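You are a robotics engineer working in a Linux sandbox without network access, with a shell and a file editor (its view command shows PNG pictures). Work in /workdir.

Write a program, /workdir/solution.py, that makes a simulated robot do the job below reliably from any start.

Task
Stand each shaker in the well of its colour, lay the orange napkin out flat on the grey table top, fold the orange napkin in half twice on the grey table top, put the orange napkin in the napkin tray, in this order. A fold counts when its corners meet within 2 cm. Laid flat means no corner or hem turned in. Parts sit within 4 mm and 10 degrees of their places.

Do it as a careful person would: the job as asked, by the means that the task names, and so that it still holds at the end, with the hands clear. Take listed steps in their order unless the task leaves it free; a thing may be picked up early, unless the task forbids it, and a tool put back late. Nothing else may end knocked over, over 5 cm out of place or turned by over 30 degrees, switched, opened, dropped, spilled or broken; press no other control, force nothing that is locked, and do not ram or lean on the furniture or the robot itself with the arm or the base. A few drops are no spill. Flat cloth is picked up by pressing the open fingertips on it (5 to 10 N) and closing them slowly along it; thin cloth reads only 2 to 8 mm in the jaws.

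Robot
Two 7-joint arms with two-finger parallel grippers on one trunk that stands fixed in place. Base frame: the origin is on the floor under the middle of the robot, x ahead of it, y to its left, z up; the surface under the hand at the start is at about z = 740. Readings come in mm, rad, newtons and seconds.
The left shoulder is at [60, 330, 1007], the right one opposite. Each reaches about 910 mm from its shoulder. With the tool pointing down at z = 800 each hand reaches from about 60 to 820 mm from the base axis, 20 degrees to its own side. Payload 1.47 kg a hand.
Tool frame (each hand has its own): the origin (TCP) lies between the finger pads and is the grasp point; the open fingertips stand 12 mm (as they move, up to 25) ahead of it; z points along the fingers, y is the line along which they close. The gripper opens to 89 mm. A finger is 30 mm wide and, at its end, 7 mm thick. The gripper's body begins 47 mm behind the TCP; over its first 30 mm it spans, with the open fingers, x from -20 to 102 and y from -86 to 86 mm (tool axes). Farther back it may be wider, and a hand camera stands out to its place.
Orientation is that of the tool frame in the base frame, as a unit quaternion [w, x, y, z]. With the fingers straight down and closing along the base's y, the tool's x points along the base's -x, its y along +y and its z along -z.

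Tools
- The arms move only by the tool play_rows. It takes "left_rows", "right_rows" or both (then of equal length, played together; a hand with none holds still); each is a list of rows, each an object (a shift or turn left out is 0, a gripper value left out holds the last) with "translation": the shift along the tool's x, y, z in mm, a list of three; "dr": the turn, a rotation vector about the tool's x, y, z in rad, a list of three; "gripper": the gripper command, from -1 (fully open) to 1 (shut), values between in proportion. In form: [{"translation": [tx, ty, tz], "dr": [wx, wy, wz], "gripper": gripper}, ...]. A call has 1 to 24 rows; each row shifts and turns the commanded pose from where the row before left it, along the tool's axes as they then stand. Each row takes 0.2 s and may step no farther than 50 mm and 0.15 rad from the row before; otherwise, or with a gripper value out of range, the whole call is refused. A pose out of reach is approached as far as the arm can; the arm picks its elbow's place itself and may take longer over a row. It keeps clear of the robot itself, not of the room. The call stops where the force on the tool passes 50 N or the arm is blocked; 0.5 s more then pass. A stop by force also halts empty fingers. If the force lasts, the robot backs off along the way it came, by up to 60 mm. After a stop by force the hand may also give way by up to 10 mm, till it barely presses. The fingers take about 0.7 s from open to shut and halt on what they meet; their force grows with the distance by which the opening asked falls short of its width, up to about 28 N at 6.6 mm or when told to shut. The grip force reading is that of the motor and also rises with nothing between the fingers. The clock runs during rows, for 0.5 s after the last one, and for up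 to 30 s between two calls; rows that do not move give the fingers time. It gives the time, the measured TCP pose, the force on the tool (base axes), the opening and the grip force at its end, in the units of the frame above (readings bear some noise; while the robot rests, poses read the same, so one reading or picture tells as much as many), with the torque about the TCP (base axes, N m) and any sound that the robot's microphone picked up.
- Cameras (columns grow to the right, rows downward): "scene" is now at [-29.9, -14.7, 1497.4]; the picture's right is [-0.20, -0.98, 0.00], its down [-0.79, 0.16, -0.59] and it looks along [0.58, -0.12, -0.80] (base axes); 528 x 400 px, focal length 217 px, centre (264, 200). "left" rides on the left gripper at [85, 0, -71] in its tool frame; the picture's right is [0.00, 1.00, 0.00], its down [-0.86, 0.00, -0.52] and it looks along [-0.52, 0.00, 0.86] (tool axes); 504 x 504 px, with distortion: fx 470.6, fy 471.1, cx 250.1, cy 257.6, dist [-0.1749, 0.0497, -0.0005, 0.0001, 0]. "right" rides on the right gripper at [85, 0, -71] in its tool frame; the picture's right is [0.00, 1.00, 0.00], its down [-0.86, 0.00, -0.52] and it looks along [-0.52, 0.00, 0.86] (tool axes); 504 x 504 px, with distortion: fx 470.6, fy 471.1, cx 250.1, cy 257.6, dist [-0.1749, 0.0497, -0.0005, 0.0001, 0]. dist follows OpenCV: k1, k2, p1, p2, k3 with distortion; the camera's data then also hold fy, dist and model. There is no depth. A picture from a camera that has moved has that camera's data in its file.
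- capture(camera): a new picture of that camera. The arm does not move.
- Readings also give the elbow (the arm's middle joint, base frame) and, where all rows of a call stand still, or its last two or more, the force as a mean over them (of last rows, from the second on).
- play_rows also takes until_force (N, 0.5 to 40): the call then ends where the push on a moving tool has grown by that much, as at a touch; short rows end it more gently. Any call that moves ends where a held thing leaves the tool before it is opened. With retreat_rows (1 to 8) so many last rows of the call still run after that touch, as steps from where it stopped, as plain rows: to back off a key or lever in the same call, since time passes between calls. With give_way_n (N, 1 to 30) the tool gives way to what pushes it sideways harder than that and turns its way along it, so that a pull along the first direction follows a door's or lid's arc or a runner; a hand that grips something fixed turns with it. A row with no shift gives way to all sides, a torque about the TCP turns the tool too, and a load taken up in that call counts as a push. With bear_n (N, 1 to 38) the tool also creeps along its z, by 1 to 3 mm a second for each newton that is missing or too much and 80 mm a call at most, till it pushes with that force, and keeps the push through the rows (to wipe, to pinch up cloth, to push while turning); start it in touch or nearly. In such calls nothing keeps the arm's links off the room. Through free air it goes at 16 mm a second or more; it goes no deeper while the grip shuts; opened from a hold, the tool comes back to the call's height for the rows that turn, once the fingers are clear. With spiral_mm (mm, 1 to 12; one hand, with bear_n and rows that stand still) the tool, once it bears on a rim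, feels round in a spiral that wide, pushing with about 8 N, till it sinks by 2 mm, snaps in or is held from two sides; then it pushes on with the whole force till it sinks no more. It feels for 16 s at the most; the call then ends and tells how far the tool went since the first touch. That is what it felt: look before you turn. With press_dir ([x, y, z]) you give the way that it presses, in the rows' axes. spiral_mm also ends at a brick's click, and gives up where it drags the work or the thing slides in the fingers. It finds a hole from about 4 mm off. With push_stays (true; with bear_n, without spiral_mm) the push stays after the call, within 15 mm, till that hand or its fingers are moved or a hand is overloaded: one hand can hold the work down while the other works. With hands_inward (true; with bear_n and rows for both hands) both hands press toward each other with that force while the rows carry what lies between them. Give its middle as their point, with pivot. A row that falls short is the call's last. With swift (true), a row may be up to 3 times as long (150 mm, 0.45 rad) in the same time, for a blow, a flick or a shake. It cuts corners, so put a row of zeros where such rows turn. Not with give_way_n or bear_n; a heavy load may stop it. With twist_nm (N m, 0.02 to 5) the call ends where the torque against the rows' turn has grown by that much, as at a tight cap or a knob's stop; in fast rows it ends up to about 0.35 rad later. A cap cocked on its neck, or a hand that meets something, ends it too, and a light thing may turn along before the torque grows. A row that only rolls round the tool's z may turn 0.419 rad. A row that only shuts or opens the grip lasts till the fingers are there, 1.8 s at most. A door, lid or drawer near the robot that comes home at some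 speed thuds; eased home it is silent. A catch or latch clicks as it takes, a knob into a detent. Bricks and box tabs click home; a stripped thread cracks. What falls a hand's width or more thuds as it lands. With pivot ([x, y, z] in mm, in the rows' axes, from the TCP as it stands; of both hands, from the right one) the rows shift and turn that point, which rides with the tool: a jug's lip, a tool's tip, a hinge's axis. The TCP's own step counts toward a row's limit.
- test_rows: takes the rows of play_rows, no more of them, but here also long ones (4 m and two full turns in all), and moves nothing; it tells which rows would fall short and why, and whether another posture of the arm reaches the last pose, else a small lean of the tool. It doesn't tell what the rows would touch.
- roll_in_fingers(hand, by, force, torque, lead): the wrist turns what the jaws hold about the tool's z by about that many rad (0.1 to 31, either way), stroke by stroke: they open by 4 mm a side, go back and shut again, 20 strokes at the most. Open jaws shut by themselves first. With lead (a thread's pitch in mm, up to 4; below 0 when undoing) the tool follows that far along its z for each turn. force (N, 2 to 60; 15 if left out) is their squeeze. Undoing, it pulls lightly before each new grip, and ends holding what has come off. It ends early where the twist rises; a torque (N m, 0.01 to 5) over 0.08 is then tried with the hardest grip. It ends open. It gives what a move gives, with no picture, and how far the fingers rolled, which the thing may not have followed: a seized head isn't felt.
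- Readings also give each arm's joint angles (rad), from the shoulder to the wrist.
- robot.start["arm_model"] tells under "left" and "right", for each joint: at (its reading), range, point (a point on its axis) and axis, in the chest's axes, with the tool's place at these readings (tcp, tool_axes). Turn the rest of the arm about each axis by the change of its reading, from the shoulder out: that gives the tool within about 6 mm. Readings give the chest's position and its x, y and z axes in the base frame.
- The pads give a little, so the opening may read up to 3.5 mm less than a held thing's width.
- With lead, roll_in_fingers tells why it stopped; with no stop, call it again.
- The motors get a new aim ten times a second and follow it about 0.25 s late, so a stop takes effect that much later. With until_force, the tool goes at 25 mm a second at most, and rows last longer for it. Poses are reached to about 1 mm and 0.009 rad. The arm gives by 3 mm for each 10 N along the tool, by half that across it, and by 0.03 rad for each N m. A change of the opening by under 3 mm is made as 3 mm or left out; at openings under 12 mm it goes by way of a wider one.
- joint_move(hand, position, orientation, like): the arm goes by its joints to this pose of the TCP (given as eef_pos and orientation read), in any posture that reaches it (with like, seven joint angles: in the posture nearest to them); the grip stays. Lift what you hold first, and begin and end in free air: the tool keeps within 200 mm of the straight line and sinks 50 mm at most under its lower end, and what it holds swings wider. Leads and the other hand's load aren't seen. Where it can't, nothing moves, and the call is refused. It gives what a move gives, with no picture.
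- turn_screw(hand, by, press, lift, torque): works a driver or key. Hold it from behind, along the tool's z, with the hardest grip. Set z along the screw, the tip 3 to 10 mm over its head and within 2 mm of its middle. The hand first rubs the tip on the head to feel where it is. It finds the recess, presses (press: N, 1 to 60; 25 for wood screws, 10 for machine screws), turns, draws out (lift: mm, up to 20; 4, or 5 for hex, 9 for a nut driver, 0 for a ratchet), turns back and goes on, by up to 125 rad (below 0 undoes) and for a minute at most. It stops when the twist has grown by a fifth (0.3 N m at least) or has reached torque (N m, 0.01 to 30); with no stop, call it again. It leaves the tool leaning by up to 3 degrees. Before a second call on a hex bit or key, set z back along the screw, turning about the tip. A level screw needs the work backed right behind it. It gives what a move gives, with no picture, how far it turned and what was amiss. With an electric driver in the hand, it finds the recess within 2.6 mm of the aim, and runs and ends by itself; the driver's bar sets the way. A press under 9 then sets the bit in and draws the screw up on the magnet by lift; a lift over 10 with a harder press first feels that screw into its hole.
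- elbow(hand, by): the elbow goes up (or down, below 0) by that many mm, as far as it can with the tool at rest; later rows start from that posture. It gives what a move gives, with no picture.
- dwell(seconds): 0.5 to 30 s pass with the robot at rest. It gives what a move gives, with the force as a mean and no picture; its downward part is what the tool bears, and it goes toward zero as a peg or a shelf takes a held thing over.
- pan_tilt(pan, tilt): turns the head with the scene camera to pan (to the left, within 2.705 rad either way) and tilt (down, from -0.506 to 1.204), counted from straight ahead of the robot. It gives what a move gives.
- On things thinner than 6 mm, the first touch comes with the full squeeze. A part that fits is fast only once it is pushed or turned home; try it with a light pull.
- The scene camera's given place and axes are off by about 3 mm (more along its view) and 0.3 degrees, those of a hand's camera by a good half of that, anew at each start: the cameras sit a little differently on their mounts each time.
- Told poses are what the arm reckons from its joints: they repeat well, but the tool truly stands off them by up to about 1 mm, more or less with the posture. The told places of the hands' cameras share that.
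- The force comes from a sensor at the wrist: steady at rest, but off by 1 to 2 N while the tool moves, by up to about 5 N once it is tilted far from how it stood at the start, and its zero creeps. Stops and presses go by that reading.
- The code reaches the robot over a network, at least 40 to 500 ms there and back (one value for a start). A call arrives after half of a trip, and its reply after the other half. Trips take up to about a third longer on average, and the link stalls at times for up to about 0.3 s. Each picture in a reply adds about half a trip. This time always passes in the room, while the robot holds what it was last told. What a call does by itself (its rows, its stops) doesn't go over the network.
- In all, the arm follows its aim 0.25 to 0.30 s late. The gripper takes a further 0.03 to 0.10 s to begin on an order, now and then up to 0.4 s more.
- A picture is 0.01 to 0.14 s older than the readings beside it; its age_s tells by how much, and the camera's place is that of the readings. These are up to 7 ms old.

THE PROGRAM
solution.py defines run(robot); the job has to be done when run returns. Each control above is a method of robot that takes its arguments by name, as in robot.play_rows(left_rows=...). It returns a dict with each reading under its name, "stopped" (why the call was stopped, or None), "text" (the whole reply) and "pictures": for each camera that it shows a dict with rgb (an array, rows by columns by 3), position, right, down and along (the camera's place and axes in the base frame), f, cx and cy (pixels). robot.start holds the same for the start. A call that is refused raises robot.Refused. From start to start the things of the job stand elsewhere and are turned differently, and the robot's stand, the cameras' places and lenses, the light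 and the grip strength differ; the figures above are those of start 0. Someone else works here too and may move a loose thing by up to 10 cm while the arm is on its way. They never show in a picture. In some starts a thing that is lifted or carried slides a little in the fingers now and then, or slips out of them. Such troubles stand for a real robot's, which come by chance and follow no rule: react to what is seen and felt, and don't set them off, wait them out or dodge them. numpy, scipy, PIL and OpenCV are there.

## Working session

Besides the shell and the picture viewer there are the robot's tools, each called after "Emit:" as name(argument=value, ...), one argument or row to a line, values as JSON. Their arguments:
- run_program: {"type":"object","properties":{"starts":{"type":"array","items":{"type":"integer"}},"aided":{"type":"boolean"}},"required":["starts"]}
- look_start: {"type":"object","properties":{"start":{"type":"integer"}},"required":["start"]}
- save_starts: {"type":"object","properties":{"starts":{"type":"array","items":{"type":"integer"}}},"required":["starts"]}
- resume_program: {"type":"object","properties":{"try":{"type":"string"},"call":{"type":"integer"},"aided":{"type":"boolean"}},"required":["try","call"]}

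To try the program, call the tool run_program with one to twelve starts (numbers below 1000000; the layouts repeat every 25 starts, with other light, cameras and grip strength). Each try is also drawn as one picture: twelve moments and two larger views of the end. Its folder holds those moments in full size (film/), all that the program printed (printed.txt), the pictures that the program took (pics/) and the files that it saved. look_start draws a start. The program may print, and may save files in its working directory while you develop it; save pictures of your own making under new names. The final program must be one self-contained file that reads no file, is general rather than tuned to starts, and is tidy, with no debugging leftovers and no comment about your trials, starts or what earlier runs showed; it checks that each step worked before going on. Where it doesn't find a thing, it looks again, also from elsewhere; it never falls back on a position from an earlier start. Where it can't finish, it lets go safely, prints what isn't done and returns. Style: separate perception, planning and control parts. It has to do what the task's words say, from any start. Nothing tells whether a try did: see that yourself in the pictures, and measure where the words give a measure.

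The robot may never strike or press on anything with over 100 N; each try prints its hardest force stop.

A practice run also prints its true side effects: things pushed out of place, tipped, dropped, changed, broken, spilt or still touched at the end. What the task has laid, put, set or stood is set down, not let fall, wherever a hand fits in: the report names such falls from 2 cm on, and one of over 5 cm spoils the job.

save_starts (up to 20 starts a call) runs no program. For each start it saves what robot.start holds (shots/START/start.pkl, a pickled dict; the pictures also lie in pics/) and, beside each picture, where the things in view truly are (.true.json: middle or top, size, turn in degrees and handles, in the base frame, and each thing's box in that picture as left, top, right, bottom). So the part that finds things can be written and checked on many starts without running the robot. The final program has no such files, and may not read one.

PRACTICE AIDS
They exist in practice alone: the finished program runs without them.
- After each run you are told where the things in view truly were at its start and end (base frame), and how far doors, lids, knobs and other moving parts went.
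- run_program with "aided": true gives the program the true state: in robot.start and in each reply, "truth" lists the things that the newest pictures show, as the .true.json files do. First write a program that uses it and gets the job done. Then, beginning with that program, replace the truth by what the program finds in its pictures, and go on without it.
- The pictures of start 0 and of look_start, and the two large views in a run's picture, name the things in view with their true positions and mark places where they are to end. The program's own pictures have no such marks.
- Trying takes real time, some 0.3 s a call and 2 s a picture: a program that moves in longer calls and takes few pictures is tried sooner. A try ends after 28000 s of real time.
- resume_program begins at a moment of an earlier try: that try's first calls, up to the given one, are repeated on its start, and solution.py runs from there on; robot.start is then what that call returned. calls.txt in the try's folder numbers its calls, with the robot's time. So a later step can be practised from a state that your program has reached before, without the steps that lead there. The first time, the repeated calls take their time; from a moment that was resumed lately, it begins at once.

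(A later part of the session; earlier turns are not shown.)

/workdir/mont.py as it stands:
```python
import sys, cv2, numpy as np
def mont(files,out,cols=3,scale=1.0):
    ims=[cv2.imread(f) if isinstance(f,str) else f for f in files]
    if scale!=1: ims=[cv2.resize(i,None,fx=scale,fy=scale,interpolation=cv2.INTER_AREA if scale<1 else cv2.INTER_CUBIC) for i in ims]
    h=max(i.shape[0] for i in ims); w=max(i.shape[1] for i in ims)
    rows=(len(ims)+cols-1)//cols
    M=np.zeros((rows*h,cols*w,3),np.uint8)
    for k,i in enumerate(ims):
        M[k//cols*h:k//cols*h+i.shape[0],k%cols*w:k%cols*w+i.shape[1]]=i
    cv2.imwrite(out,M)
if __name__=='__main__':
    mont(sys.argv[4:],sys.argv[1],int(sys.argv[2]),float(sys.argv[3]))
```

Emit:
run_program(
  starts=[0,2,3,4,7,9,10,11,13,15,19,20],
  aided=true,
)

```text
start 0: the program ran to its end; ended at 91 s after 59 calls; force stops 0; side effects: none; picture: runs/056_start0/film.png
truly, at the start (base frame, mm): cruet stand middle [794.0, -65.0, 751.0], turned -49.0 degrees; paprika shaker middle [384.0, -34.0, 772.0], turned -34.0 degrees; garlic shaker middle [606.0, -70.0, 772.0], turned 76.0 degrees; parsley shaker middle [505.0, -33.0, 772.0], turned -74.0 degrees; pepper shaker middle [609.0, -213.0, 772.0], turned 83.0 degrees; sea salt shaker middle [479.0, -123.0, 772.0], turned 113.0 degrees; orange napkin middle [325.0, -372.0, 754.0], its own corners [[277.0, -294.0, 741.0], [265.0, -444.0, 743.0], [395.0, -493.0, 741.0], [396.0, -248.0, 741.0]], 44% lying open; grey table top top [580.0, 175.0, 740.0], turned 90.0 degrees; napkin tray top [590.0, -370.0, 745.0], turned -90.0 degrees; teal t-shirt middle [491.0, 310.0, 742.0], its own corners (two of the hem, then the upper outer ends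) [[259.0, 144.0, 742.0], [259.0, 477.0, 742.0], [606.0, 563.0, 743.0], [606.0, 58.0, 743.0]], the middle of its top edge [694.0, 310.0, 742.0], 100% lying open; napkin tray middle [590.0, -370.0, 752.0], turned -90.0 degrees
truly, at the end (base frame, mm): cruet stand middle [794.0, -65.0, 751.0], turned -49.0 degrees; paprika shaker middle [384.0, -34.0, 772.0], turned -34.0 degrees; garlic shaker middle [606.0, -70.0, 772.0], turned 76.0 degrees; parsley shaker middle [505.0, -33.0, 772.0], turned -74.0 degrees; pepper shaker middle [609.0, -213.0, 772.0], turned 83.0 degrees; sea salt shaker middle [479.0, -123.0, 772.0], turned 113.0 degrees; orange napkin middle [331.0, -371.0, 752.0], its own corners [[259.0, -287.0, 741.0], [258.0, -431.0, 750.0], [418.0, -499.0, 736.0], [406.0, -266.0, 762.0]], 52% lying open; grey table top top [580.0, 175.0, 740.0], turned 90.0 degrees; napkin tray middle [590.0, -370.0, 752.0], turned -90.0 degrees; teal t-shirt middle [491.0, 310.0, 742.0], its own corners (two of the hem, then the upper outer ends) [[259.0, 144.0, 742.0], [259.0, 477.0, 742.0], [606.0, 563.0, 743.0], [606.0, 58.0, 743.0]], the middle of its top edge [694.0, 310.0, 742.0], 100% lying open; spacer sleeve middle [425.0, -715.0, 753.0], turned -90.0 degrees; spacer sleeve middle [475.0, -715.0, 753.0], turned -90.0 degrees

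start 2: the program ran to its end; ended at 84 s after 47 calls; force stops 0; side effects: none; picture: runs/056_start2/film.png
truly, at the start (base frame, mm): cruet stand middle [673.0, -102.0, 751.0], turned -91.0 degrees; paprika shaker middle [475.0, 7.0, 772.0], turned -10.0 degrees; garlic shaker middle [466.0, -67.0, 772.0], turned 72.0 degrees; parsley shaker middle [473.0, -139.0, 772.0], turned -88.0 degrees; pepper shaker middle [772.0, -175.0, 772.0], turned 21.0 degrees; sea salt shaker middle [578.0, -206.0, 772.0], turned -91.0 degrees; orange napkin middle [344.0, -351.0, 756.0], its own corners [[287.0, -282.0, 742.0], [277.0, -430.0, 743.0], [402.0, -436.0, 741.0], [391.0, -257.0, 741.0]], 36% lying open; grey table top top [580.0, 175.0, 740.0], turned 90.0 degrees; napkin tray top [590.0, -370.0, 745.0], turned -90.0 degrees; napkin tray middle [590.0, -370.0, 752.0], turned -90.0 degrees; teal t-shirt middle [491.0, 310.0, 742.0], its own corners (two of the hem, then the upper outer ends) [[259.0, 144.0, 742.0], [259.0, 477.0, 742.0], [606.0, 563.0, 743.0], [606.0, 58.0, 743.0]], the middle of its top edge [694.0, 310.0, 742.0], 100% lying open
truly, at the end (base frame, mm): cruet stand middle [673.0, -102.0, 751.0], turned -91.0 degrees; paprika shaker middle [475.0, 7.0, 772.0], turned -10.0 degrees; garlic shaker middle [466.0, -67.0, 772.0], turned 72.0 degrees; parsley shaker middle [473.0, -139.0, 772.0], turned -88.0 degrees; pepper shaker middle [772.0, -175.0, 772.0], turned 21.0 degrees; sea salt shaker middle [578.0, -206.0, 772.0], turned -91.0 degrees; orange napkin middle [343.0, -345.0, 752.0], its own corners [[273.0, -268.0, 759.0], [264.0, -407.0, 747.0], [404.0, -447.0, 741.0], [399.0, -252.0, 741.0]], 40% lying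 open; grey table top top [580.0, 175.0, 740.0], turned 90.0 degrees; napkin tray top [590.0, -370.0, 745.0], turned -90.0 degrees; napkin tray middle [590.0, -370.0, 752.0], turned -90.0 degrees; spacer sleeve middle [425.0, -715.0, 753.0], turned -90.0 degrees; teal t-shirt middle [491.0, 310.0, 742.0], its own corners (two of the hem, then the upper outer ends) [[259.0, 144.0, 742.0], [259.0, 477.0, 742.0], [606.0, 563.0, 743.0], [606.0, 58.0, 743.0]], the middle of its top edge [694.0, 310.0, 742.0], 100% lying open; gear deck middle [480.0, -855.0, 766.0], turned -90.0 degrees

start 3: the program ran to its end; ended at 76 s after 47 calls; force stops 0; side effects: none; picture: runs/056_start3/film.png
truly, at the start (base frame, mm): cruet stand middle [685.0, -105.0, 751.0], turned -90.0 degrees; paprika shaker middle [570.0, -19.0, 772.0], turned -158.0 degrees; garlic shaker middle [865.0, -95.0, 772.0], turned -122.0 degrees; parsley shaker middle [605.0, -84.0, 772.0], turned -32.0 degrees; pepper shaker middle [469.0, -112.0, 772.0], turned 122.0 degrees; sea salt shaker middle [503.0, -191.0, 772.0], turned -37.0 degrees; orange napkin middle [359.0, -329.0, 754.0], its own corners [[270.0, -247.0, 741.0], [290.0, -402.0, 743.0], [429.0, -437.0, 741.0], [431.0, -249.0, 741.0]], 40% lying open; grey table top top [580.0, 175.0, 740.0], turned 90.0 degrees; napkin tray top [605.0, -369.0, 745.0], turned -93.0 degrees; napkin tray middle [605.0, -369.0, 752.0], turned -93.0 degrees; teal t-shirt middle [491.0, 310.0, 742.0], its own corners (two of the hem, then the upper outer ends) [[259.0, 144.0, 742.0], [259.0, 477.0, 742.0], [606.0, 563.0, 743.0], [606.0, 58.0, 743.0]], the middle of its top edge [694.0, 310.0, 742.0], 100% lying open
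truly, at the end (base frame, mm): cruet stand middle [685.0, -105.0, 751.0], turned -90.0 degrees; paprika shaker middle [570.0, -19.0, 772.0], turned -158.0 degrees; garlic shaker middle [865.0, -95.0, 772.0], turned -122.0 degrees; parsley shaker middle [605.0, -84.0, 772.0], turned -32.0 degrees; pepper shaker middle [469.0, -112.0, 772.0], turned 122.0 degrees; sea salt shaker middle [503.0, -191.0, 772.0], turned -37.0 degrees; orange napkin middle [360.0, -333.0, 753.0], its own corners [[264.0, -265.0, 748.0], [289.0, -401.0, 748.0], [436.0, -449.0, 741.0], [433.0, -250.0, 741.0]], 43% lying open; grey table top top [580.0, 175.0, 740.0], turned 90.0 degrees; napkin tray top [605.0, -369.0, 745.0], turned -93.0 degrees; napkin tray middle [605.0, -369.0, 752.0], turned -93.0 degrees; spacer sleeve middle [425.0, -715.0, 753.0], turned -90.0 degrees; spacer sleeve middle [475.0, -715.0, 753.0], turned -90.0 degrees; teal t-shirt middle [491.0, 310.0, 742.0], its own corners (two of the hem, then the upper outer ends) [[259.0, 144.0, 742.0], [259.0, 477.0, 742.0], [606.0, 563.0, 743.0], [606.0, 58.0, 743.0]], the middle of its top edge [694.0, 310.0, 742.0], 100% lying open; gear deck middle [480.0, -855.0, 766.0], turned -90.0 degrees; slatted rest middle [530.0, -855.0, 747.0], turned -90.0 degrees

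start 4: the program ran to its end; ended at 88 s after 50 calls; force stops 0; side effects: none; picture: runs/056_start4/film.png
truly, at the start (base frame, mm): cruet stand middle [767.0, -34.0, 751.0], turned -141.0 degrees; paprika shaker middle [447.0, -149.0, 772.0], turned 135.0 degrees; garlic shaker middle [537.0, 18.0, 772.0], turned 117.0 degrees; parsley shaker middle [599.0, 4.0, 772.0], turned -92.0 degrees; pepper shaker middle [730.0, -185.0, 772.0], turned -109.0 degrees; sea salt shaker middle [504.0, -79.0, 772.0], turned 24.0 degrees; orange napkin middle [334.0, -374.0, 755.0], its own corners [[297.0, -309.0, 741.0], [283.0, -445.0, 742.0], [393.0, -457.0, 741.0], [381.0, -258.0, 741.0]], 37% lying open; grey table top top [580.0, 175.0, 740.0], turned 90.0 degrees; napkin tray top [590.0, -370.0, 745.0], turned -90.0 degrees; napkin tray middle [590.0, -370.0, 752.0], turned -90.0 degrees
truly, at the end (base frame, mm): cruet stand middle [767.0, -34.0, 751.0], turned -141.0 degrees; paprika shaker middle [447.0, -149.0, 772.0], turned 135.0 degrees; garlic shaker middle [537.0, 18.0, 772.0], turned 117.0 degrees; parsley shaker middle [599.0, 4.0, 772.0], turned -92.0 degrees; pepper shaker middle [730.0, -185.0, 772.0], turned -109.0 degrees; sea salt shaker middle [504.0, -79.0, 772.0], turned 24.0 degrees; orange napkin middle [336.0, -387.0, 752.0], its own corners [[233.0, -318.0, 741.0], [284.0, -443.0, 756.0], [438.0, -479.0, 753.0], [375.0, -263.0, 756.0]], 47% lying open; grey table top top [580.0, 175.0, 740.0], turned 90.0 degrees; napkin tray middle [590.0, -370.0, 752.0], turned -90.0 degrees; teal t-shirt middle [491.0, 310.0, 742.0], its own corners (two of the hem, then the upper outer ends) [[259.0, 144.0, 742.0], [259.0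, 477.0, 742.0], [606.0, 563.0, 743.0], [606.0, 58.0, 743.0]], the middle of its top edge [694.0, 310.0, 742.0], 100% lying open; spacer sleeve middle [425.0, -715.0, 753.0], turned -90.0 degrees

start 7: the program ran to its end; ended at 77 s after 47 calls; force stops 0; side effects: none; picture: runs/056_start7/film.png
truly, at the start (base frame, mm): cruet stand middle [785.0, -49.0, 751.0], turned -111.0 degrees; paprika shaker middle [618.0, -140.0, 772.0], turned 135.0 degrees; garlic shaker middle [466.0, 61.0, 772.0], turned 63.0 degrees; parsley shaker middle [444.0, -216.0, 772.0], turned -76.0 degrees; pepper shaker middle [556.0, -6.0, 772.0], turned 98.0 degrees; sea salt shaker middle [458.0, -113.0, 772.0], turned 107.0 degrees; orange napkin middle [341.0, -363.0, 755.0], its own corners [[277.0, -290.0, 741.0], [285.0, -437.0, 742.0], [418.0, -443.0, 741.0], [396.0, -261.0, 741.0]], 38% lying open; grey table top top [580.0, 175.0, 740.0], turned 90.0 degrees; napkin tray top [613.0, -339.0, 745.0], turned -93.0 degrees; teal t-shirt middle [491.0, 310.0, 742.0], its own corners (two of the hem, then the upper outer ends) [[259.0, 144.0, 742.0], [259.0, 477.0, 742.0], [606.0, 563.0, 743.0], [606.0, 58.0, 743.0]], the middle of its top edge [694.0, 310.0, 742.0], 100% lying open; napkin tray middle [613.0, -339.0, 752.0], turned -93.0 degrees
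truly, at the end (base frame, mm): cruet stand middle [785.0, -49.0, 751.0], turned -111.0 degrees; paprika shaker middle [618.0, -140.0, 772.0], turned 135.0 degrees; garlic shaker middle [466.0, 61.0, 772.0], turned 63.0 degrees; parsley shaker middle [444.0, -216.0, 772.0], turned -76.0 degrees; pepper shaker middle [556.0, -6.0, 772.0], turned 98.0 degrees; sea salt shaker middle [458.0, -113.0, 772.0], turned 107.0 degrees; orange napkin middle [345.0, -373.0, 752.0], its own corners [[266.0, -300.0, 745.0], [291.0, -443.0, 749.0], [418.0, -461.0, 741.0], [396.0, -238.0, 741.0]], 44% lying open; grey table top top [580.0, 175.0, 740.0], turned 90.0 degrees; napkin tray top [613.0, -339.0, 745.0], turned -93.0 degrees; napkin tray middle [613.0, -339.0, 752.0], turned -93.0 degrees; teal t-shirt middle [491.0, 310.0, 742.0], its own corners (two of the hem, then the upper outer ends) [[259.0, 144.0, 742.0], [259.0, 477.0, 742.0], [606.0, 563.0, 743.0], [606.0, 58.0, 743.0]], the middle of its top edge [694.0, 310.0, 742.0], 100% lying open; gear deck middle [480.0, -855.0, 766.0], turned -90.0 degrees

start 9: the program ran to its end; ended at 107 s after 59 calls; force stops 0; side effects: none; picture: runs/056_start9/film.png
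truly, at the start (base frame, mm): cruet stand middle [649.0, -193.0, 751.0], turned -6.0 degrees; paprika shaker middle [706.0, -105.0, 772.0], turned -100.0 degrees; garlic shaker middle [508.0, -56.0, 772.0], turned 15.0 degrees; parsley shaker middle [557.0, 16.0, 772.0], turned -12.0 degrees; pepper shaker middle [802.0, -61.0, 772.0], turned 115.0 degrees; sea salt shaker middle [625.0, 29.0, 772.0], turned 90.0 degrees; orange napkin middle [382.0, -374.0, 754.0], its own corners [[335.0, -281.0, 741.0], [318.0, -434.0, 744.0], [413.0, -469.0, 741.0], [411.0, -260.0, 741.0]], 37% lying open; grey table top top [580.0, 175.0, 740.0], turned 90.0 degrees; napkin tray top [630.0, -361.0, 745.0], turned -88.0 degrees; napkin tray middle [630.0, -361.0, 752.0], turned -88.0 degrees; teal t-shirt middle [491.0, 310.0, 742.0], its own corners (two of the hem, then the upper outer ends) [[259.0, 144.0, 742.0], [259.0, 477.0, 742.0], [606.0, 563.0, 743.0], [606.0, 58.0, 743.0]], the middle of its top edge [694.0, 310.0, 742.0], 100% lying open; thumb nut middle [535.0, -715.0, 748.0], turned 90.0 degrees; thumb nut middle [595.0, -715.0, 748.0], turned 90.0 degrees
truly, at the end (base frame, mm): cruet stand middle [649.0, -193.0, 751.0], turned -6.0 degrees; paprika shaker middle [706.0, -105.0, 772.0], turned -100.0 degrees; garlic shaker middle [508.0, -56.0, 772.0], turned 15.0 degrees; parsley shaker middle [557.0, 16.0, 772.0], turned -12.0 degrees; pepper shaker middle [802.0, -61.0, 772.0], turned 115.0 degrees; sea salt shaker middle [625.0, 29.0, 772.0], turned 90.0 degrees; orange napkin middle [382.0, -369.0, 751.0], its own corners [[309.0, -276.0, 741.0], [325.0, -410.0, 758.0], [471.0, -477.0, 742.0], [413.0, -250.0, 741.0]], 44% lying open; grey table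 top top [580.0, 175.0, 740.0], turned 90.0 degrees; napkin tray middle [630.0, -361.0, 752.0], turned -88.0 degrees; teal t-shirt middle [491.0, 310.0, 742.0], its own corners (two of the hem, then the upper outer ends) [[259.0, 144.0, 742.0], [259.0, 477.0, 742.0], [606.0, 563.0, 743.0], [606.0, 58.0, 743.0]], the middle of its top edge [694.0, 310.0, 742.0], 100% lying open

start 10: the program ran to its end; ended at 94 s after 59 calls; force stops 0; side effects: none; picture: runs/056_start10/film.png
truly, at the start (base frame, mm): cruet stand middle [685.0, -105.0, 751.0], turned -90.0 degrees; paprika shaker middle [591.0, -52.0, 772.0], turned 24.0 degrees; garlic shaker middle [579.0, -165.0, 772.0], turned -176.0 degrees; parsley shaker middle [394.0, 26.0, 772.0], turned -79.0 degrees; pepper shaker middle [784.0, -173.0, 772.0], turned -139.0 degrees; sea salt shaker middle [548.0, 14.0, 772.0], turned 78.0 degrees; orange napkin middle [366.0, -367.0, 754.0], its own corners [[311.0, -280.0, 741.0], [287.0, -435.0, 743.0], [442.0, -467.0, 741.0], [421.0, -270.0, 741.0]], 42% lying open; grey table top top [580.0, 175.0, 740.0], turned 90.0 degrees; napkin tray top [590.0, -370.0, 745.0], turned -90.0 degrees; napkin tray middle [590.0, -370.0, 752.0], turned -90.0 degrees; teal t-shirt middle [491.0, 310.0, 742.0], its own corners (two of the hem, then the upper outer ends) [[259.0, 144.0, 742.0], [259.0, 477.0, 742.0], [606.0, 563.0, 743.0], [606.0, 58.0, 743.0]], the middle of its top edge [694.0, 310.0, 742.0], 100% lying open; spacer sleeve middle [475.0, -715.0, 753.0], turned -90.0 degrees; thumb nut middle [535.0, -715.0, 748.0], turned 90.0 degrees; spacer sleeve middle [425.0, -715.0, 753.0], turned -90.0 degrees
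truly, at the end (base frame, mm): cruet stand middle [685.0, -105.0, 751.0], turned -90.0 degrees; paprika shaker middle [591.0, -52.0, 772.0], turned 24.0 degrees; garlic shaker middle [579.0, -165.0, 772.0], turned -176.0 degrees; parsley shaker middle [394.0, 26.0, 772.0], turned -79.0 degrees; pepper shaker middle [784.0, -173.0, 772.0], turned -139.0 degrees; sea salt shaker middle [548.0, 14.0, 772.0], turned 78.0 degrees; orange napkin middle [367.0, -357.0, 751.0], its own corners [[288.0, -266.0, 741.0], [276.0, -412.0, 741.0], [455.0, -475.0, 741.0], [428.0, -254.0, 741.0]], 51% lying open; grey table top top [580.0, 175.0, 740.0], turned 90.0 degrees; napkin tray middle [590.0, -370.0, 752.0], turned -90.0 degrees; teal t-shirt middle [491.0, 310.0, 742.0], its own corners (two of the hem, then the upper outer ends) [[259.0, 144.0, 742.0], [259.0, 477.0, 742.0], [606.0, 563.0, 743.0], [606.0, 58.0, 743.0]], the middle of its top edge [694.0, 310.0, 742.0], 100% lying open; spacer sleeve middle [425.0, -715.0, 753.0], turned -90.0 degrees; spacer sleeve middle [475.0, -715.0, 753.0], turned -90.0 degrees

start 11: the program ran to its end; ended at 106 s after 59 calls; force stops 0; side effects: none; picture: runs/056_start11/film.png
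truly, at the start (base frame, mm): cruet stand middle [687.0, -94.0, 751.0], turned -92.0 degrees; paprika shaker middle [546.0, -92.0, 772.0], turned 19.0 degrees; garlic shaker middle [477.0, -152.0, 772.0], turned -160.0 degrees; parsley shaker middle [847.0, 10.0, 772.0], turned 87.0 degrees; pepper shaker middle [818.0, -173.0, 772.0], turned 37.0 degrees; sea salt shaker middle [598.0, 17.0, 772.0], turned -41.0 degrees; orange napkin middle [352.0, -380.0, 755.0], its own corners [[316.0, -278.0, 741.0], [263.0, -427.0, 742.0], [409.0, -487.0, 741.0], [401.0, -292.0, 743.0]], 39% lying open; grey table top top [580.0, 175.0, 740.0], turned 90.0 degrees; napkin tray top [590.0, -370.0, 745.0], turned -90.0 degrees; napkin tray middle [590.0, -370.0, 752.0], turned -90.0 degrees; teal t-shirt middle [491.0, 310.0, 742.0], its own corners (two of the hem, then the upper outer ends) [[259.0, 144.0, 742.0], [259.0, 477.0, 742.0], [606.0, 563.0, 743.0], [606.0, 58.0, 743.0]], the middle of its top edge [694.0, 310.0, 742.0], 100% lying open
truly, at the end (base frame, mm): cruet stand middle [687.0, -94.0, 751.0], turned -92.0 degrees; paprika shaker middle [546.0, -92.0, 772.0], turned 19.0 degrees; garlic shaker middle [477.0, -152.0, 772.0], turned -160.0 degrees; parsley shaker middle [847.0, 10.0, 772.0], turned 87.0 degrees; pepper shaker middle [818.0, -173.0, 772.0], turned 37.0 degrees; sea salt shaker middle [598.0, 17.0, 772.0], turned -41.0 degrees; orange napkin middle [354.0, -372.0, 753.0], its own corners [[283.0, -273.0, 741.0], [261.0, -418.0, 758.0], [466.0, -476.0, 741.0], [386.0, -281.0, 752.0]], 47% lying open; grey table top top [580.0, 175.0, 740.0], turned 90.0 degrees; napkin tray middle [590.0, -370.0, 752.0], turned -90.0 degrees; teal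 t-shirt middle [491.0, 310.0, 742.0], its own corners (two of the hem, then the upper outer ends) [[259.0, 144.0, 742.0], [259.0, 477.0, 742.0], [606.0, 563.0, 743.0], [606.0, 58.0, 743.0]], the middle of its top edge [694.0, 310.0, 742.0], 100% lying open; spacer sleeve middle [425.0, -715.0, 753.0], turned -90.0 degrees; spacer sleeve middle [475.0, -715.0, 753.0], turned -90.0 degrees

start 13: the program ran to its end; ended at 90 s after 59 calls; force stops 0; side effects: none; picture: runs/056_start13/film.png
truly, at the start (base frame, mm): cruet stand middle [666.0, -106.0, 751.0], turned -89.0 degrees; paprika shaker middle [597.0, -65.0, 772.0], turned 80.0 degrees; garlic shaker middle [850.0, -23.0, 772.0], turned -172.0 degrees; parsley shaker middle [552.0, -5.0, 772.0], turned -111.0 degrees; pepper shaker middle [538.0, -84.0, 772.0], turned 167.0 degrees; sea salt shaker middle [530.0, -156.0, 772.0], turned -71.0 degrees; orange napkin middle [321.0, -336.0, 754.0], its own corners [[287.0, -253.0, 741.0], [248.0, -407.0, 743.0], [388.0, -432.0, 741.0], [374.0, -232.0, 741.0]], 41% lying open; grey table top top [580.0, 175.0, 740.0], turned 90.0 degrees; napkin tray top [590.0, -370.0, 745.0], turned -90.0 degrees; teal t-shirt middle [491.0, 310.0, 742.0], its own corners (two of the hem, then the upper outer ends) [[259.0, 144.0, 742.0], [259.0, 477.0, 742.0], [606.0, 563.0, 743.0], [606.0, 58.0, 743.0]], the middle of its top edge [694.0, 310.0, 742.0], 100% lying open; napkin tray middle [590.0, -370.0, 752.0], turned -90.0 degrees
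truly, at the end (base frame, mm): cruet stand middle [666.0, -106.0, 751.0], turned -89.0 degrees; paprika shaker middle [597.0, -65.0, 772.0], turned 80.0 degrees; garlic shaker middle [850.0, -23.0, 772.0], turned -172.0 degrees; parsley shaker middle [552.0, -5.0, 772.0], turned -111.0 degrees; pepper shaker middle [538.0, -84.0, 772.0], turned 167.0 degrees; sea salt shaker middle [530.0, -156.0, 772.0], turned -71.0 degrees; orange napkin middle [319.0, -320.0, 749.0], its own corners [[273.0, -235.0, 741.0], [250.0, -397.0, 748.0], [435.0, -405.0, 741.0], [345.0, -188.0, 741.0]], 51% lying open; grey table top top [580.0, 175.0, 740.0], turned 90.0 degrees; napkin tray middle [590.0, -370.0, 752.0], turned -90.0 degrees; teal t-shirt middle [491.0, 310.0, 742.0], its own corners (two of the hem, then the upper outer ends) [[259.0, 144.0, 742.0], [259.0, 477.0, 742.0], [606.0, 563.0, 743.0], [606.0, 58.0, 743.0]], the middle of its top edge [694.0, 310.0, 742.0], 100% lying open

start 15: the program ran to its end; ended at 87 s after 47 calls; force stops 0; side effects: none; picture: runs/056_start15/film.png
truly, at the start (base frame, mm): cruet stand middle [798.0, -27.0, 751.0], turned -78.0 degrees; paprika shaker middle [464.0, 8.0, 772.0], turned 76.0 degrees; garlic shaker middle [484.0, -54.0, 772.0], turned -36.0 degrees; parsley shaker middle [693.0, -147.0, 772.0], turned 38.0 degrees; pepper shaker middle [596.0, -107.0, 772.0], turned 129.0 degrees; sea salt shaker middle [634.0, 21.0, 772.0], turned 114.0 degrees; orange napkin middle [352.0, -369.0, 755.0], its own corners [[284.0, -275.0, 741.0], [269.0, -435.0, 743.0], [406.0, -472.0, 741.0], [417.0, -303.0, 741.0]], 39% lying open; grey table top top [580.0, 175.0, 740.0], turned 90.0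 degrees; napkin tray top [698.0, -356.0, 745.0], turned -100.0 degrees; napkin tray middle [698.0, -356.0, 752.0], turned -100.0 degrees; teal t-shirt middle [491.0, 310.0, 742.0], its own corners (two of the hem, then the upper outer ends) [[260.0, 143.0, 742.0], [260.0, 476.0, 742.0], [606.0, 562.0, 743.0], [606.0, 58.0, 743.0]], the middle of its top edge [694.0, 310.0, 742.0], 100% lying open
truly, at the end (base frame, mm): cruet stand middle [798.0, -27.0, 751.0], turned -78.0 degrees; paprika shaker middle [464.0, 8.0, 772.0], turned 76.0 degrees; garlic shaker middle [484.0, -54.0, 772.0], turned -36.0 degrees; parsley shaker middle [693.0, -147.0, 772.0], turned 38.0 degrees; pepper shaker middle [596.0, -107.0, 772.0], turned 129.0 degrees; sea salt shaker middle [634.0, 21.0, 772.0], turned 114.0 degrees; orange napkin middle [350.0, -377.0, 753.0], its own corners [[271.0, -281.0, 745.0], [239.0, -435.0, 756.0], [398.0, -473.0, 741.0], [428.0, -308.0, 741.0]], 46% lying open; grey table top top [580.0, 175.0, 740.0], turned 90.0 degrees; napkin tray top [698.0, -356.0, 745.0], turned -100.0 degrees; spacer sleeve middle [425.0, -715.0, 753.0], turned -90.0 degrees; napkin tray middle [698.0, -356.0, 752.0], turned -100.0 degrees; gear deck middle [480.0, -855.0, 766.0], turned -90.0 degrees; teal t-shirt middle [491.0, 310.0, 742.0], its own corners (two of the hem, then the upper outer ends) [[260.0, 143.0, 742.0], [260.0, 476.0, 742.0], [606.0, 562.0, 743.0], [606.0, 58.0, 743.0]], the middle of its top edge [694.0, 310.0, 742.0], 100% lying open

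start 19: the program ran to its end; ended at 93 s after 47 calls; force stops 0; side effects: none; picture: runs/056_start19/film.png
truly, at the start (base frame, mm): cruet stand middle [747.0, -105.0, 751.0], turned -113.0 degrees; paprika shaker middle [447.0, -182.0, 772.0], turned -81.0 degrees; garlic shaker middle [620.0, -217.0, 772.0], turned -92.0 degrees; parsley shaker middle [591.0, -151.0, 772.0], turned -142.0 degrees; pepper shaker middle [564.0, -23.0, 772.0], turned 127.0 degrees; sea salt shaker middle [525.0, -91.0, 772.0], turned -77.0 degrees; orange napkin middle [357.0, -342.0, 756.0], its own corners [[309.0, -245.0, 741.0], [271.0, -398.0, 743.0], [394.0, -449.0, 741.0], [438.0, -270.0, 741.0]], 39% lying open; grey table top top [580.0, 175.0, 740.0], turned 90.0 degrees; napkin tray top [590.0, -370.0, 745.0], turned -90.0 degrees; teal t-shirt middle [491.0, 310.0, 742.0], its own corners (two of the hem, then the upper outer ends) [[259.0, 144.0, 742.0], [259.0, 477.0, 742.0], [606.0, 563.0, 743.0], [606.0, 58.0, 743.0]], the middle of its top edge [694.0, 310.0, 742.0], 100% lying open; napkin tray middle [590.0, -370.0, 752.0], turned -90.0 degrees
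truly, at the end (base frame, mm): cruet stand middle [747.0, -105.0, 751.0], turned -113.0 degrees; paprika shaker middle [447.0, -182.0, 772.0], turned -81.0 degrees; garlic shaker middle [620.0, -217.0, 772.0], turned -92.0 degrees; parsley shaker middle [591.0, -151.0, 772.0], turned -142.0 degrees; pepper shaker middle [564.0, -23.0, 772.0], turned 127.0 degrees; sea salt shaker middle [525.0, -91.0, 772.0], turned -77.0 degrees; orange napkin middle [357.0, -345.0, 754.0], its own corners [[298.0, -264.0, 753.0], [269.0, -394.0, 750.0], [401.0, -460.0, 741.0], [439.0, -270.0, 741.0]], 41% lying open; grey table top top [580.0, 175.0, 740.0], turned 90.0 degrees; napkin tray top [590.0, -370.0, 745.0], turned -90.0 degrees; napkin tray middle [590.0, -370.0, 752.0], turned -90.0 degrees; spacer sleeve middle [425.0, -715.0, 753.0], turned -90.0 degrees; teal t-shirt middle [491.0, 310.0, 742.0], its own corners (two of the hem, then the upper outer ends) [[259.0, 144.0, 742.0], [259.0, 477.0, 742.0], [606.0, 563.0, 743.0], [606.0, 58.0, 743.0]], the middle of its top edge [694.0, 310.0, 742.0], 100% lying open; gear deck middle [480.0, -855.0, 766.0], turned -90.0 degrees

start 20: the program ran to its end; ended at 67 s after 47 calls; force stops 0; side effects: none; picture: runs/056_start20/film.png
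truly, at the start (base frame, mm): cruet stand middle [695.0, -110.0, 751.0], turned -88.0 degrees; paprika shaker middle [574.0, -117.0, 772.0], turned -105.0 degrees; garlic shaker middle [572.0, -193.0, 772.0], turned -164.0 degrees; parsley shaker middle [476.0, -32.0, 772.0], turned -50.0 degrees; pepper shaker middle [838.0, -66.0, 772.0], turned 27.0 degrees; sea salt shaker middle [415.0, -137.0, 772.0], turned -69.0 degrees; orange napkin middle [366.0, -341.0, 753.0], its own corners [[312.0, -240.0, 741.0], [284.0, -396.0, 743.0], [419.0, -432.0, 748.0], [405.0, -233.0, 741.0]], 42% lying open; grey table top top [580.0, 175.0, 740.0], turned 90.0 degrees; napkin tray top [590.0, -370.0, 745.0], turned -90.0 degrees; napkin tray middle [590.0, -370.0, 752.0], turned -90.0 degrees; teal t-shirt middle [491.0, 310.0, 742.0], its own corners (two of the hem, then the upper outer ends) [[259.0, 144.0, 742.0], [259.0, 477.0, 742.0], [606.0, 563.0, 743.0], [606.0, 58.0, 743.0]], the middle of its top edge [694.0, 310.0, 742.0], 100% lying open; spacer sleeve middle [475.0, -715.0, 753.0], turned -90.0 degrees; spacer sleeve middle [425.0, -715.0, 753.0], turned -90.0 degrees; thumb nut middle [535.0, -715.0, 748.0], turned 90.0 degrees
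truly, at the end (base frame, mm): cruet stand middle [695.0, -110.0, 751.0], turned -88.0 degrees; paprika shaker middle [574.0, -117.0, 772.0], turned -105.0 degrees; garlic shaker middle [572.0, -193.0, 772.0], turned -164.0 degrees; parsley shaker middle [476.0, -32.0, 772.0], turned -50.0 degrees; pepper shaker middle [838.0, -66.0, 772.0], turned 27.0 degrees; sea salt shaker middle [415.0, -137.0, 772.0], turned -69.0 degrees; orange napkin middle [366.0, -336.0, 751.0], its own corners [[287.0, -231.0, 741.0], [272.0, -387.0, 748.0], [485.0, -452.0, 741.0], [407.0, -244.0, 762.0]], 51% lying open; grey table top top [580.0, 175.0, 740.0], turned 90.0 degrees; napkin tray middle [590.0, -370.0, 752.0], turned -90.0 degrees; teal t-shirt middle [491.0, 310.0, 742.0], its own corners (two of the hem, then the upper outer ends) [[259.0, 144.0, 742.0], [259.0, 477.0, 742.0], [606.0, 563.0, 743.0], [606.0, 58.0, 743.0]], the middle of its top edge [694.0, 310.0, 742.0], 100% lying open
```

```bash
cd /workdir; cat runs/056*/log.txt | grep -E "RESULT|SHORT|STOPP" | cut -c8-200 | sort -k7,7n -k9,9n -k5,5n
```

```text
RESULT lost 0
RESULT start 0 corner 0 depth 27 sym 1 bared 35 lever -33 f 6.9 z 741.0 gaps 0.0 0.0
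RESULT start 20 corner 0 depth 27 sym 1 bared 60 lever -10 f 8.3 z 740.8 gaps 0.0 0.0
RESULT start 11 corner 1 depth 27 sym 1 bared 53 lever -7 f 9.2 z 741.2 gaps 1.5 1.5
RESULT start 15 corner 1 depth 27 sym 1 bared 60 lever -9 f 8.7 z 740.5 gaps 1.5 1.5
RESULT start 19 corner 1 depth 27 sym 1 bared 60 lever 8 f 6.4 z 740.8 gaps 1.2 1.2
RESULT start 3 corner 1 depth 27 sym 1 bared 55 lever -21 f 5.6 z 740.8 gaps 1.1 1.1
RESULT start 7 corner 1 depth 27 sym 1 bared 39 lever -17 f 7.8 z 741.7 gaps 0.0 0.0
RESULT start 10 corner 2 depth 27 sym 1 bared 52 lever -27 f 7.0 z 741.3 gaps 0.0 0.0
RESULT start 2 corner 2 depth 27 sym 1 bared 45 lever -22 f 7.1 z 742.0 gaps 0.0 0.0
RESULT start 13 corner 3 depth 27 sym 1 bared 60 lever -18 f 9.0 z 740.7 gaps 1.6 1.6
RESULT start 9 corner 3 depth 27 sym 1 bared 60 lever -18 f 7.7 z 740.9 gaps 1.7 1.7
RESULT start 11 corner 0 depth 33 sym 0 bared 51 lever -18 f 5.7 z 741.4 gaps 0.0 0.0
RESULT start 15 corner 0 depth 33 sym 0 bared 45 lever -6 f 8.2 z 740.5 gaps 0.0 0.0
RESULT start 19 corner 0 depth 33 sym 0 bared 46 lever 1 f 6.1 z 741.0 gaps 1.5 1.5
RESULT start 3 corner 0 depth 33 sym 0 bared 60 lever -16 f 5.5 z 740.8 gaps 1.5 1.5
RESULT start 7 corner 0 depth 33 sym 0 bared 60 lever -22 f 9.3 z 740.8 gaps 0.0 0.0
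RESULT start 10 corner 1 depth 33 sym 0 bared 58 lever -28 f 8.1 z 741.2 gaps 2.0 2.0
RESULT start 2 corner 1 depth 33 sym 0 bared 60 lever -30 f 6.1 z 741.8 gaps 2.0 2.0
RESULT start 13 corner 2 depth 33 sym 0 bared 55 lever -15 f 8.4 z 740.8 gaps 0.0 0.0
RESULT start 9 corner 2 depth 33 sym 0 bared 49 lever -31 f 7.2 z 740.8 gaps 0.0 0.0
RESULT start 0 corner 3 depth 33 sym 0 bared 60 lever -23 f 7.3 z 741.2 gaps 1.6 1.6
RESULT start 20 corner 3 depth 33 sym 0 bared 56 lever -19 f 6.3 z 740.7 gaps 1.6 1.6
RESULT start 4 corner 3 depth 33 sym 0 bared 60 lever 1 f 6.2 z 740.6 gaps 1.5 1.5
RESULT start 13 corner 0 depth 33 sym 1 bared 26 lever -25 f 8.5 z 740.9 gaps 1.6 1.6
RESULT start 9 corner 0 depth 33 sym 1 bared 60 lever -11 f 5.7 z 741.1 gaps 0.0 0.0
RESULT start 0 corner 1 depth 33 sym 1 bared 60 lever -17 f 8.5 z 741.0 gaps 2.0 2.0
RESULT start 20 corner 1 depth 33 sym 1 bared 57 lever -10 f 8.2 z 741.1 gaps 2.0 2.0
RESULT start 4 corner 1 depth 33 sym 1 bared 32 lever -32 f 8.5 z 742.3 gaps 5.3 2.0
RESULT start 11 corner 2 depth 33 sym 1 bared 59 lever -28 f 9.1 z 741.7 gaps 0.0 0.0
RESULT start 15 corner 2 depth 33 sym 1 bared 46 lever -27 f 7.2 z 741.1 gaps 4.6 1.5
RESULT start 19 corner 2 depth 33 sym 1 bared 55 lever -10 f 7.6 z 741.0 gaps 0.0 0.0
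RESULT start 3 corner 2 depth 33 sym 1 bared 60 lever -19 f 7.0 z 740.9 gaps 0.0 0.0
RESULT start 7 corner 2 depth 33 sym 1 bared 48 lever -17 f 6.7 z 740.8 gaps 1.6 1.6
RESULT start 10 corner 3 depth 33 sym 1 bared 33 lever -31 f 7.4 z 741.7 gaps 2.0 2.0
RESULT start 10 corner 0 depth 39 sym 1 bared 52 lever -14 f 8.4 z 740.9 gaps 1.7 1.7
RESULT start 2 corner 0 depth 39 sym 1 bared 48 lever -19 f 8.4 z 741.8 gaps 1.6 1.6
RESULT start 13 corner 1 depth 39 sym 1 bared 53 lever -26 f 7.1 z 741.0 gaps 1.6 1.6
RESULT start 9 corner 1 depth 39 sym 1 bared 53 lever -30 f 8.5 z 741.4 gaps 1.7 1.2
RESULT start 0 corner 2 depth 39 sym 1 bared 60 lever -19 f 7.2 z 741.3 gaps 1.6 1.6
RESULT start 4 corner 2 depth 39 sym 1 bared 50 lever -26 f 8.4 z 740.9 gaps 2.0 2.0
RESULT start 11 corner 3 depth 39 sym 1 bared 24 lever -18 f 7.7 z 741.9 gaps 8.4 2.4
```

```bash
cd /workdir && python3 mont.py m0.png 5 0.85 runs/024_start6/n0227.png runs/024_start6/n0291.png runs/025_start1/n0308.png runs/025_start5/n0224.png runs/025_start5/n0276.png runs/024_start5/n0229.png runs/024_start5/n0286.png runs/025_start6/n0302.png runs/029_start11/n0390.png runs/029_start13/n0358.png
```

```text
(no output)
```

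View /workdir/m0.png

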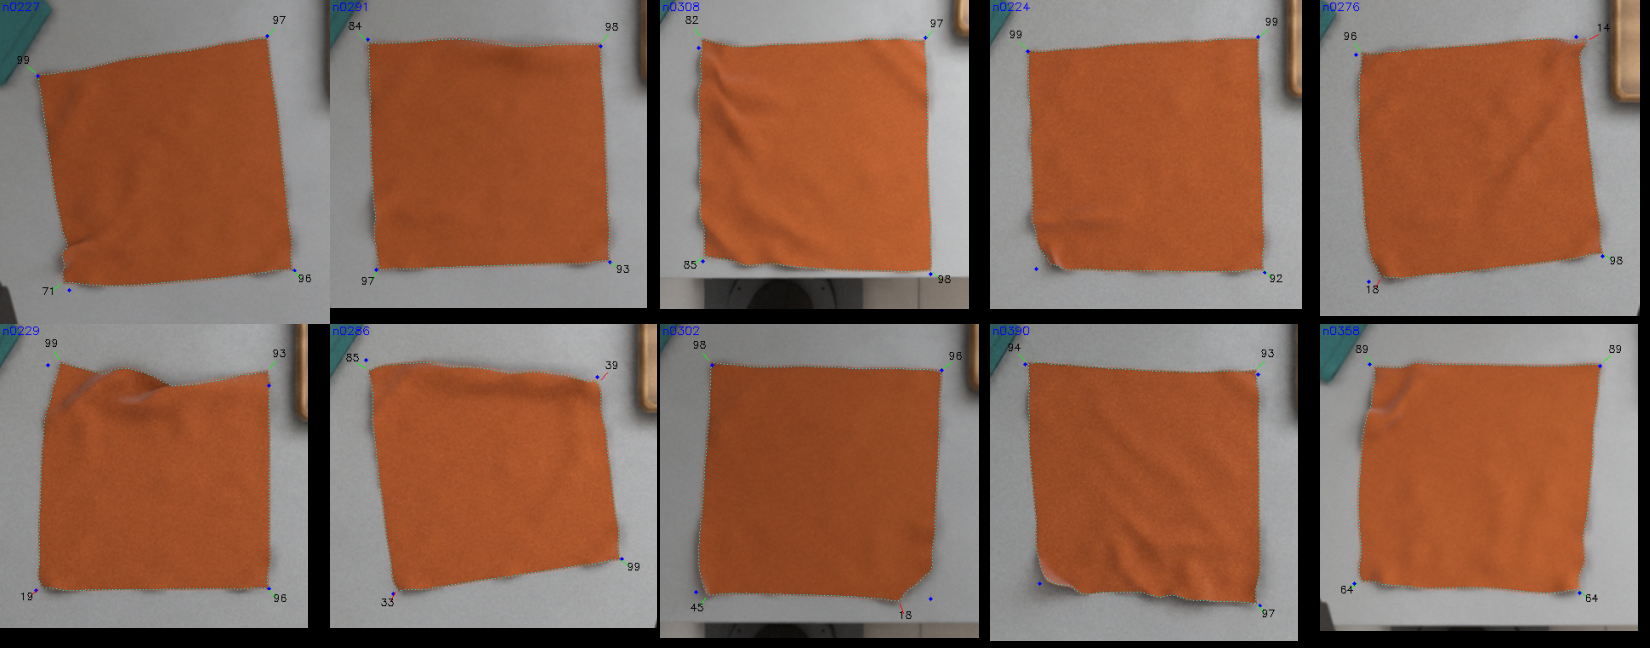

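```bash
cd /workdir && sed -n '/n0241/,/n0303/p' runs/029_start13/log.txt | sed 's/array//g; s/, */,/g; s/  */ /g; s/(\[ */[/g; s/\])/]/g' | cut -c1-420 | head -12; grep -n "FINGER_WIDTH\|\.lean\b" src/[a-h]_*.py | cut -c1-170
```

```text
 241.9 n0241.png area 0.469 len [255.7 193.2 199.2 129.3] gaps [19.8 15.7 32.4 5.9] rag 23.1 rum 6561 mid [ 322. -311.3] [[207,-361],0.95),[399,-433],1.0),[290,-228],0.51)]
 241.9 TRUTH [[287,-228,741],[207,-363,739],[400,-437,741],[390,-224,741]] 0.49 785.0 sides [157,207,213,103] diag 238 230
 241.9 = plan_spread Spread(corners={'left': Corner(tip=[206.7,-361.3],outward=[-0.5,-0.9],quality=0.9457239513954636,along=45,bared=56.0),'right': Corner(tip=[399.5,-433.4],outward=[0.3,-1. ],quality=0.9958653735458376,along=273,bared=60.0)},yaws={'left': 5.744432666323869,'right': 0.3078620407159338},laid_yaws={'left': 3.9269908169872414,'right': -0.7853981633974483},lead=-1.0)
 241.9 > hang_and_lay call 148 []
 244.9 > take_corner call 149 ['left',5.744432666323869]
 249.5 n0249c.png area 0.098 cut len [107.9 61.7 108.3 91.8] gaps [ 8.7 5.2 0.2 16.3] rag 16.4 rum 584 mid [ 246.4 -327.9] [[207,-364],1.0)]
 257.9 rub ('l',(40.0,0.0),[220.1,-346. ,766.6],2.0,[-0.2,1.6,7.5])
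 259.7 SHORT ['left hand out of reach,approached as far as the arm can: row 3 (row 3: the arm would meet the other arm; short by 3.0 mm and 0.122 rad)']
 259.7 carry ('l',[5.2,-0.6,-6.8],2.0)
 259.7 Trying again: the left hand has fallen short with the napkin: None
 259.7 > let_go call 155 []
 270.9 n0270.png area 0.482 len [251. 225. 206.9 115.9] gaps [ 0.6 31.3 23.6 17.5] rag 22.3 rum 5978 mid [ 321. -316.3] [[212,-352],0.79),[405,-442],0.98),[389,-224],0.33),[289,-222],0.43)]
src/a_head.py:34:FULL_GAP, FINGER_WIDTH = 89.0, 30.0
src/e_clothplan.py:51:        return leaned(tool_frame(self.yaw), self.start - self.end, self.lean)
src/h_cloth.py:221:    way = [poses(fold.end - before * ahead, max(height, 8.0), fold.turn, fold.lean * np.interp(height, (0, 25, 55), (1, 0.67, 0)))
src/h_cloth.py:225:    leaving = [poses(fold.end + beyond * ahead, height, fold.turn, fold.lean) for beyond, height in ((28.0, 22.0), (36.0, 60.0))]
```

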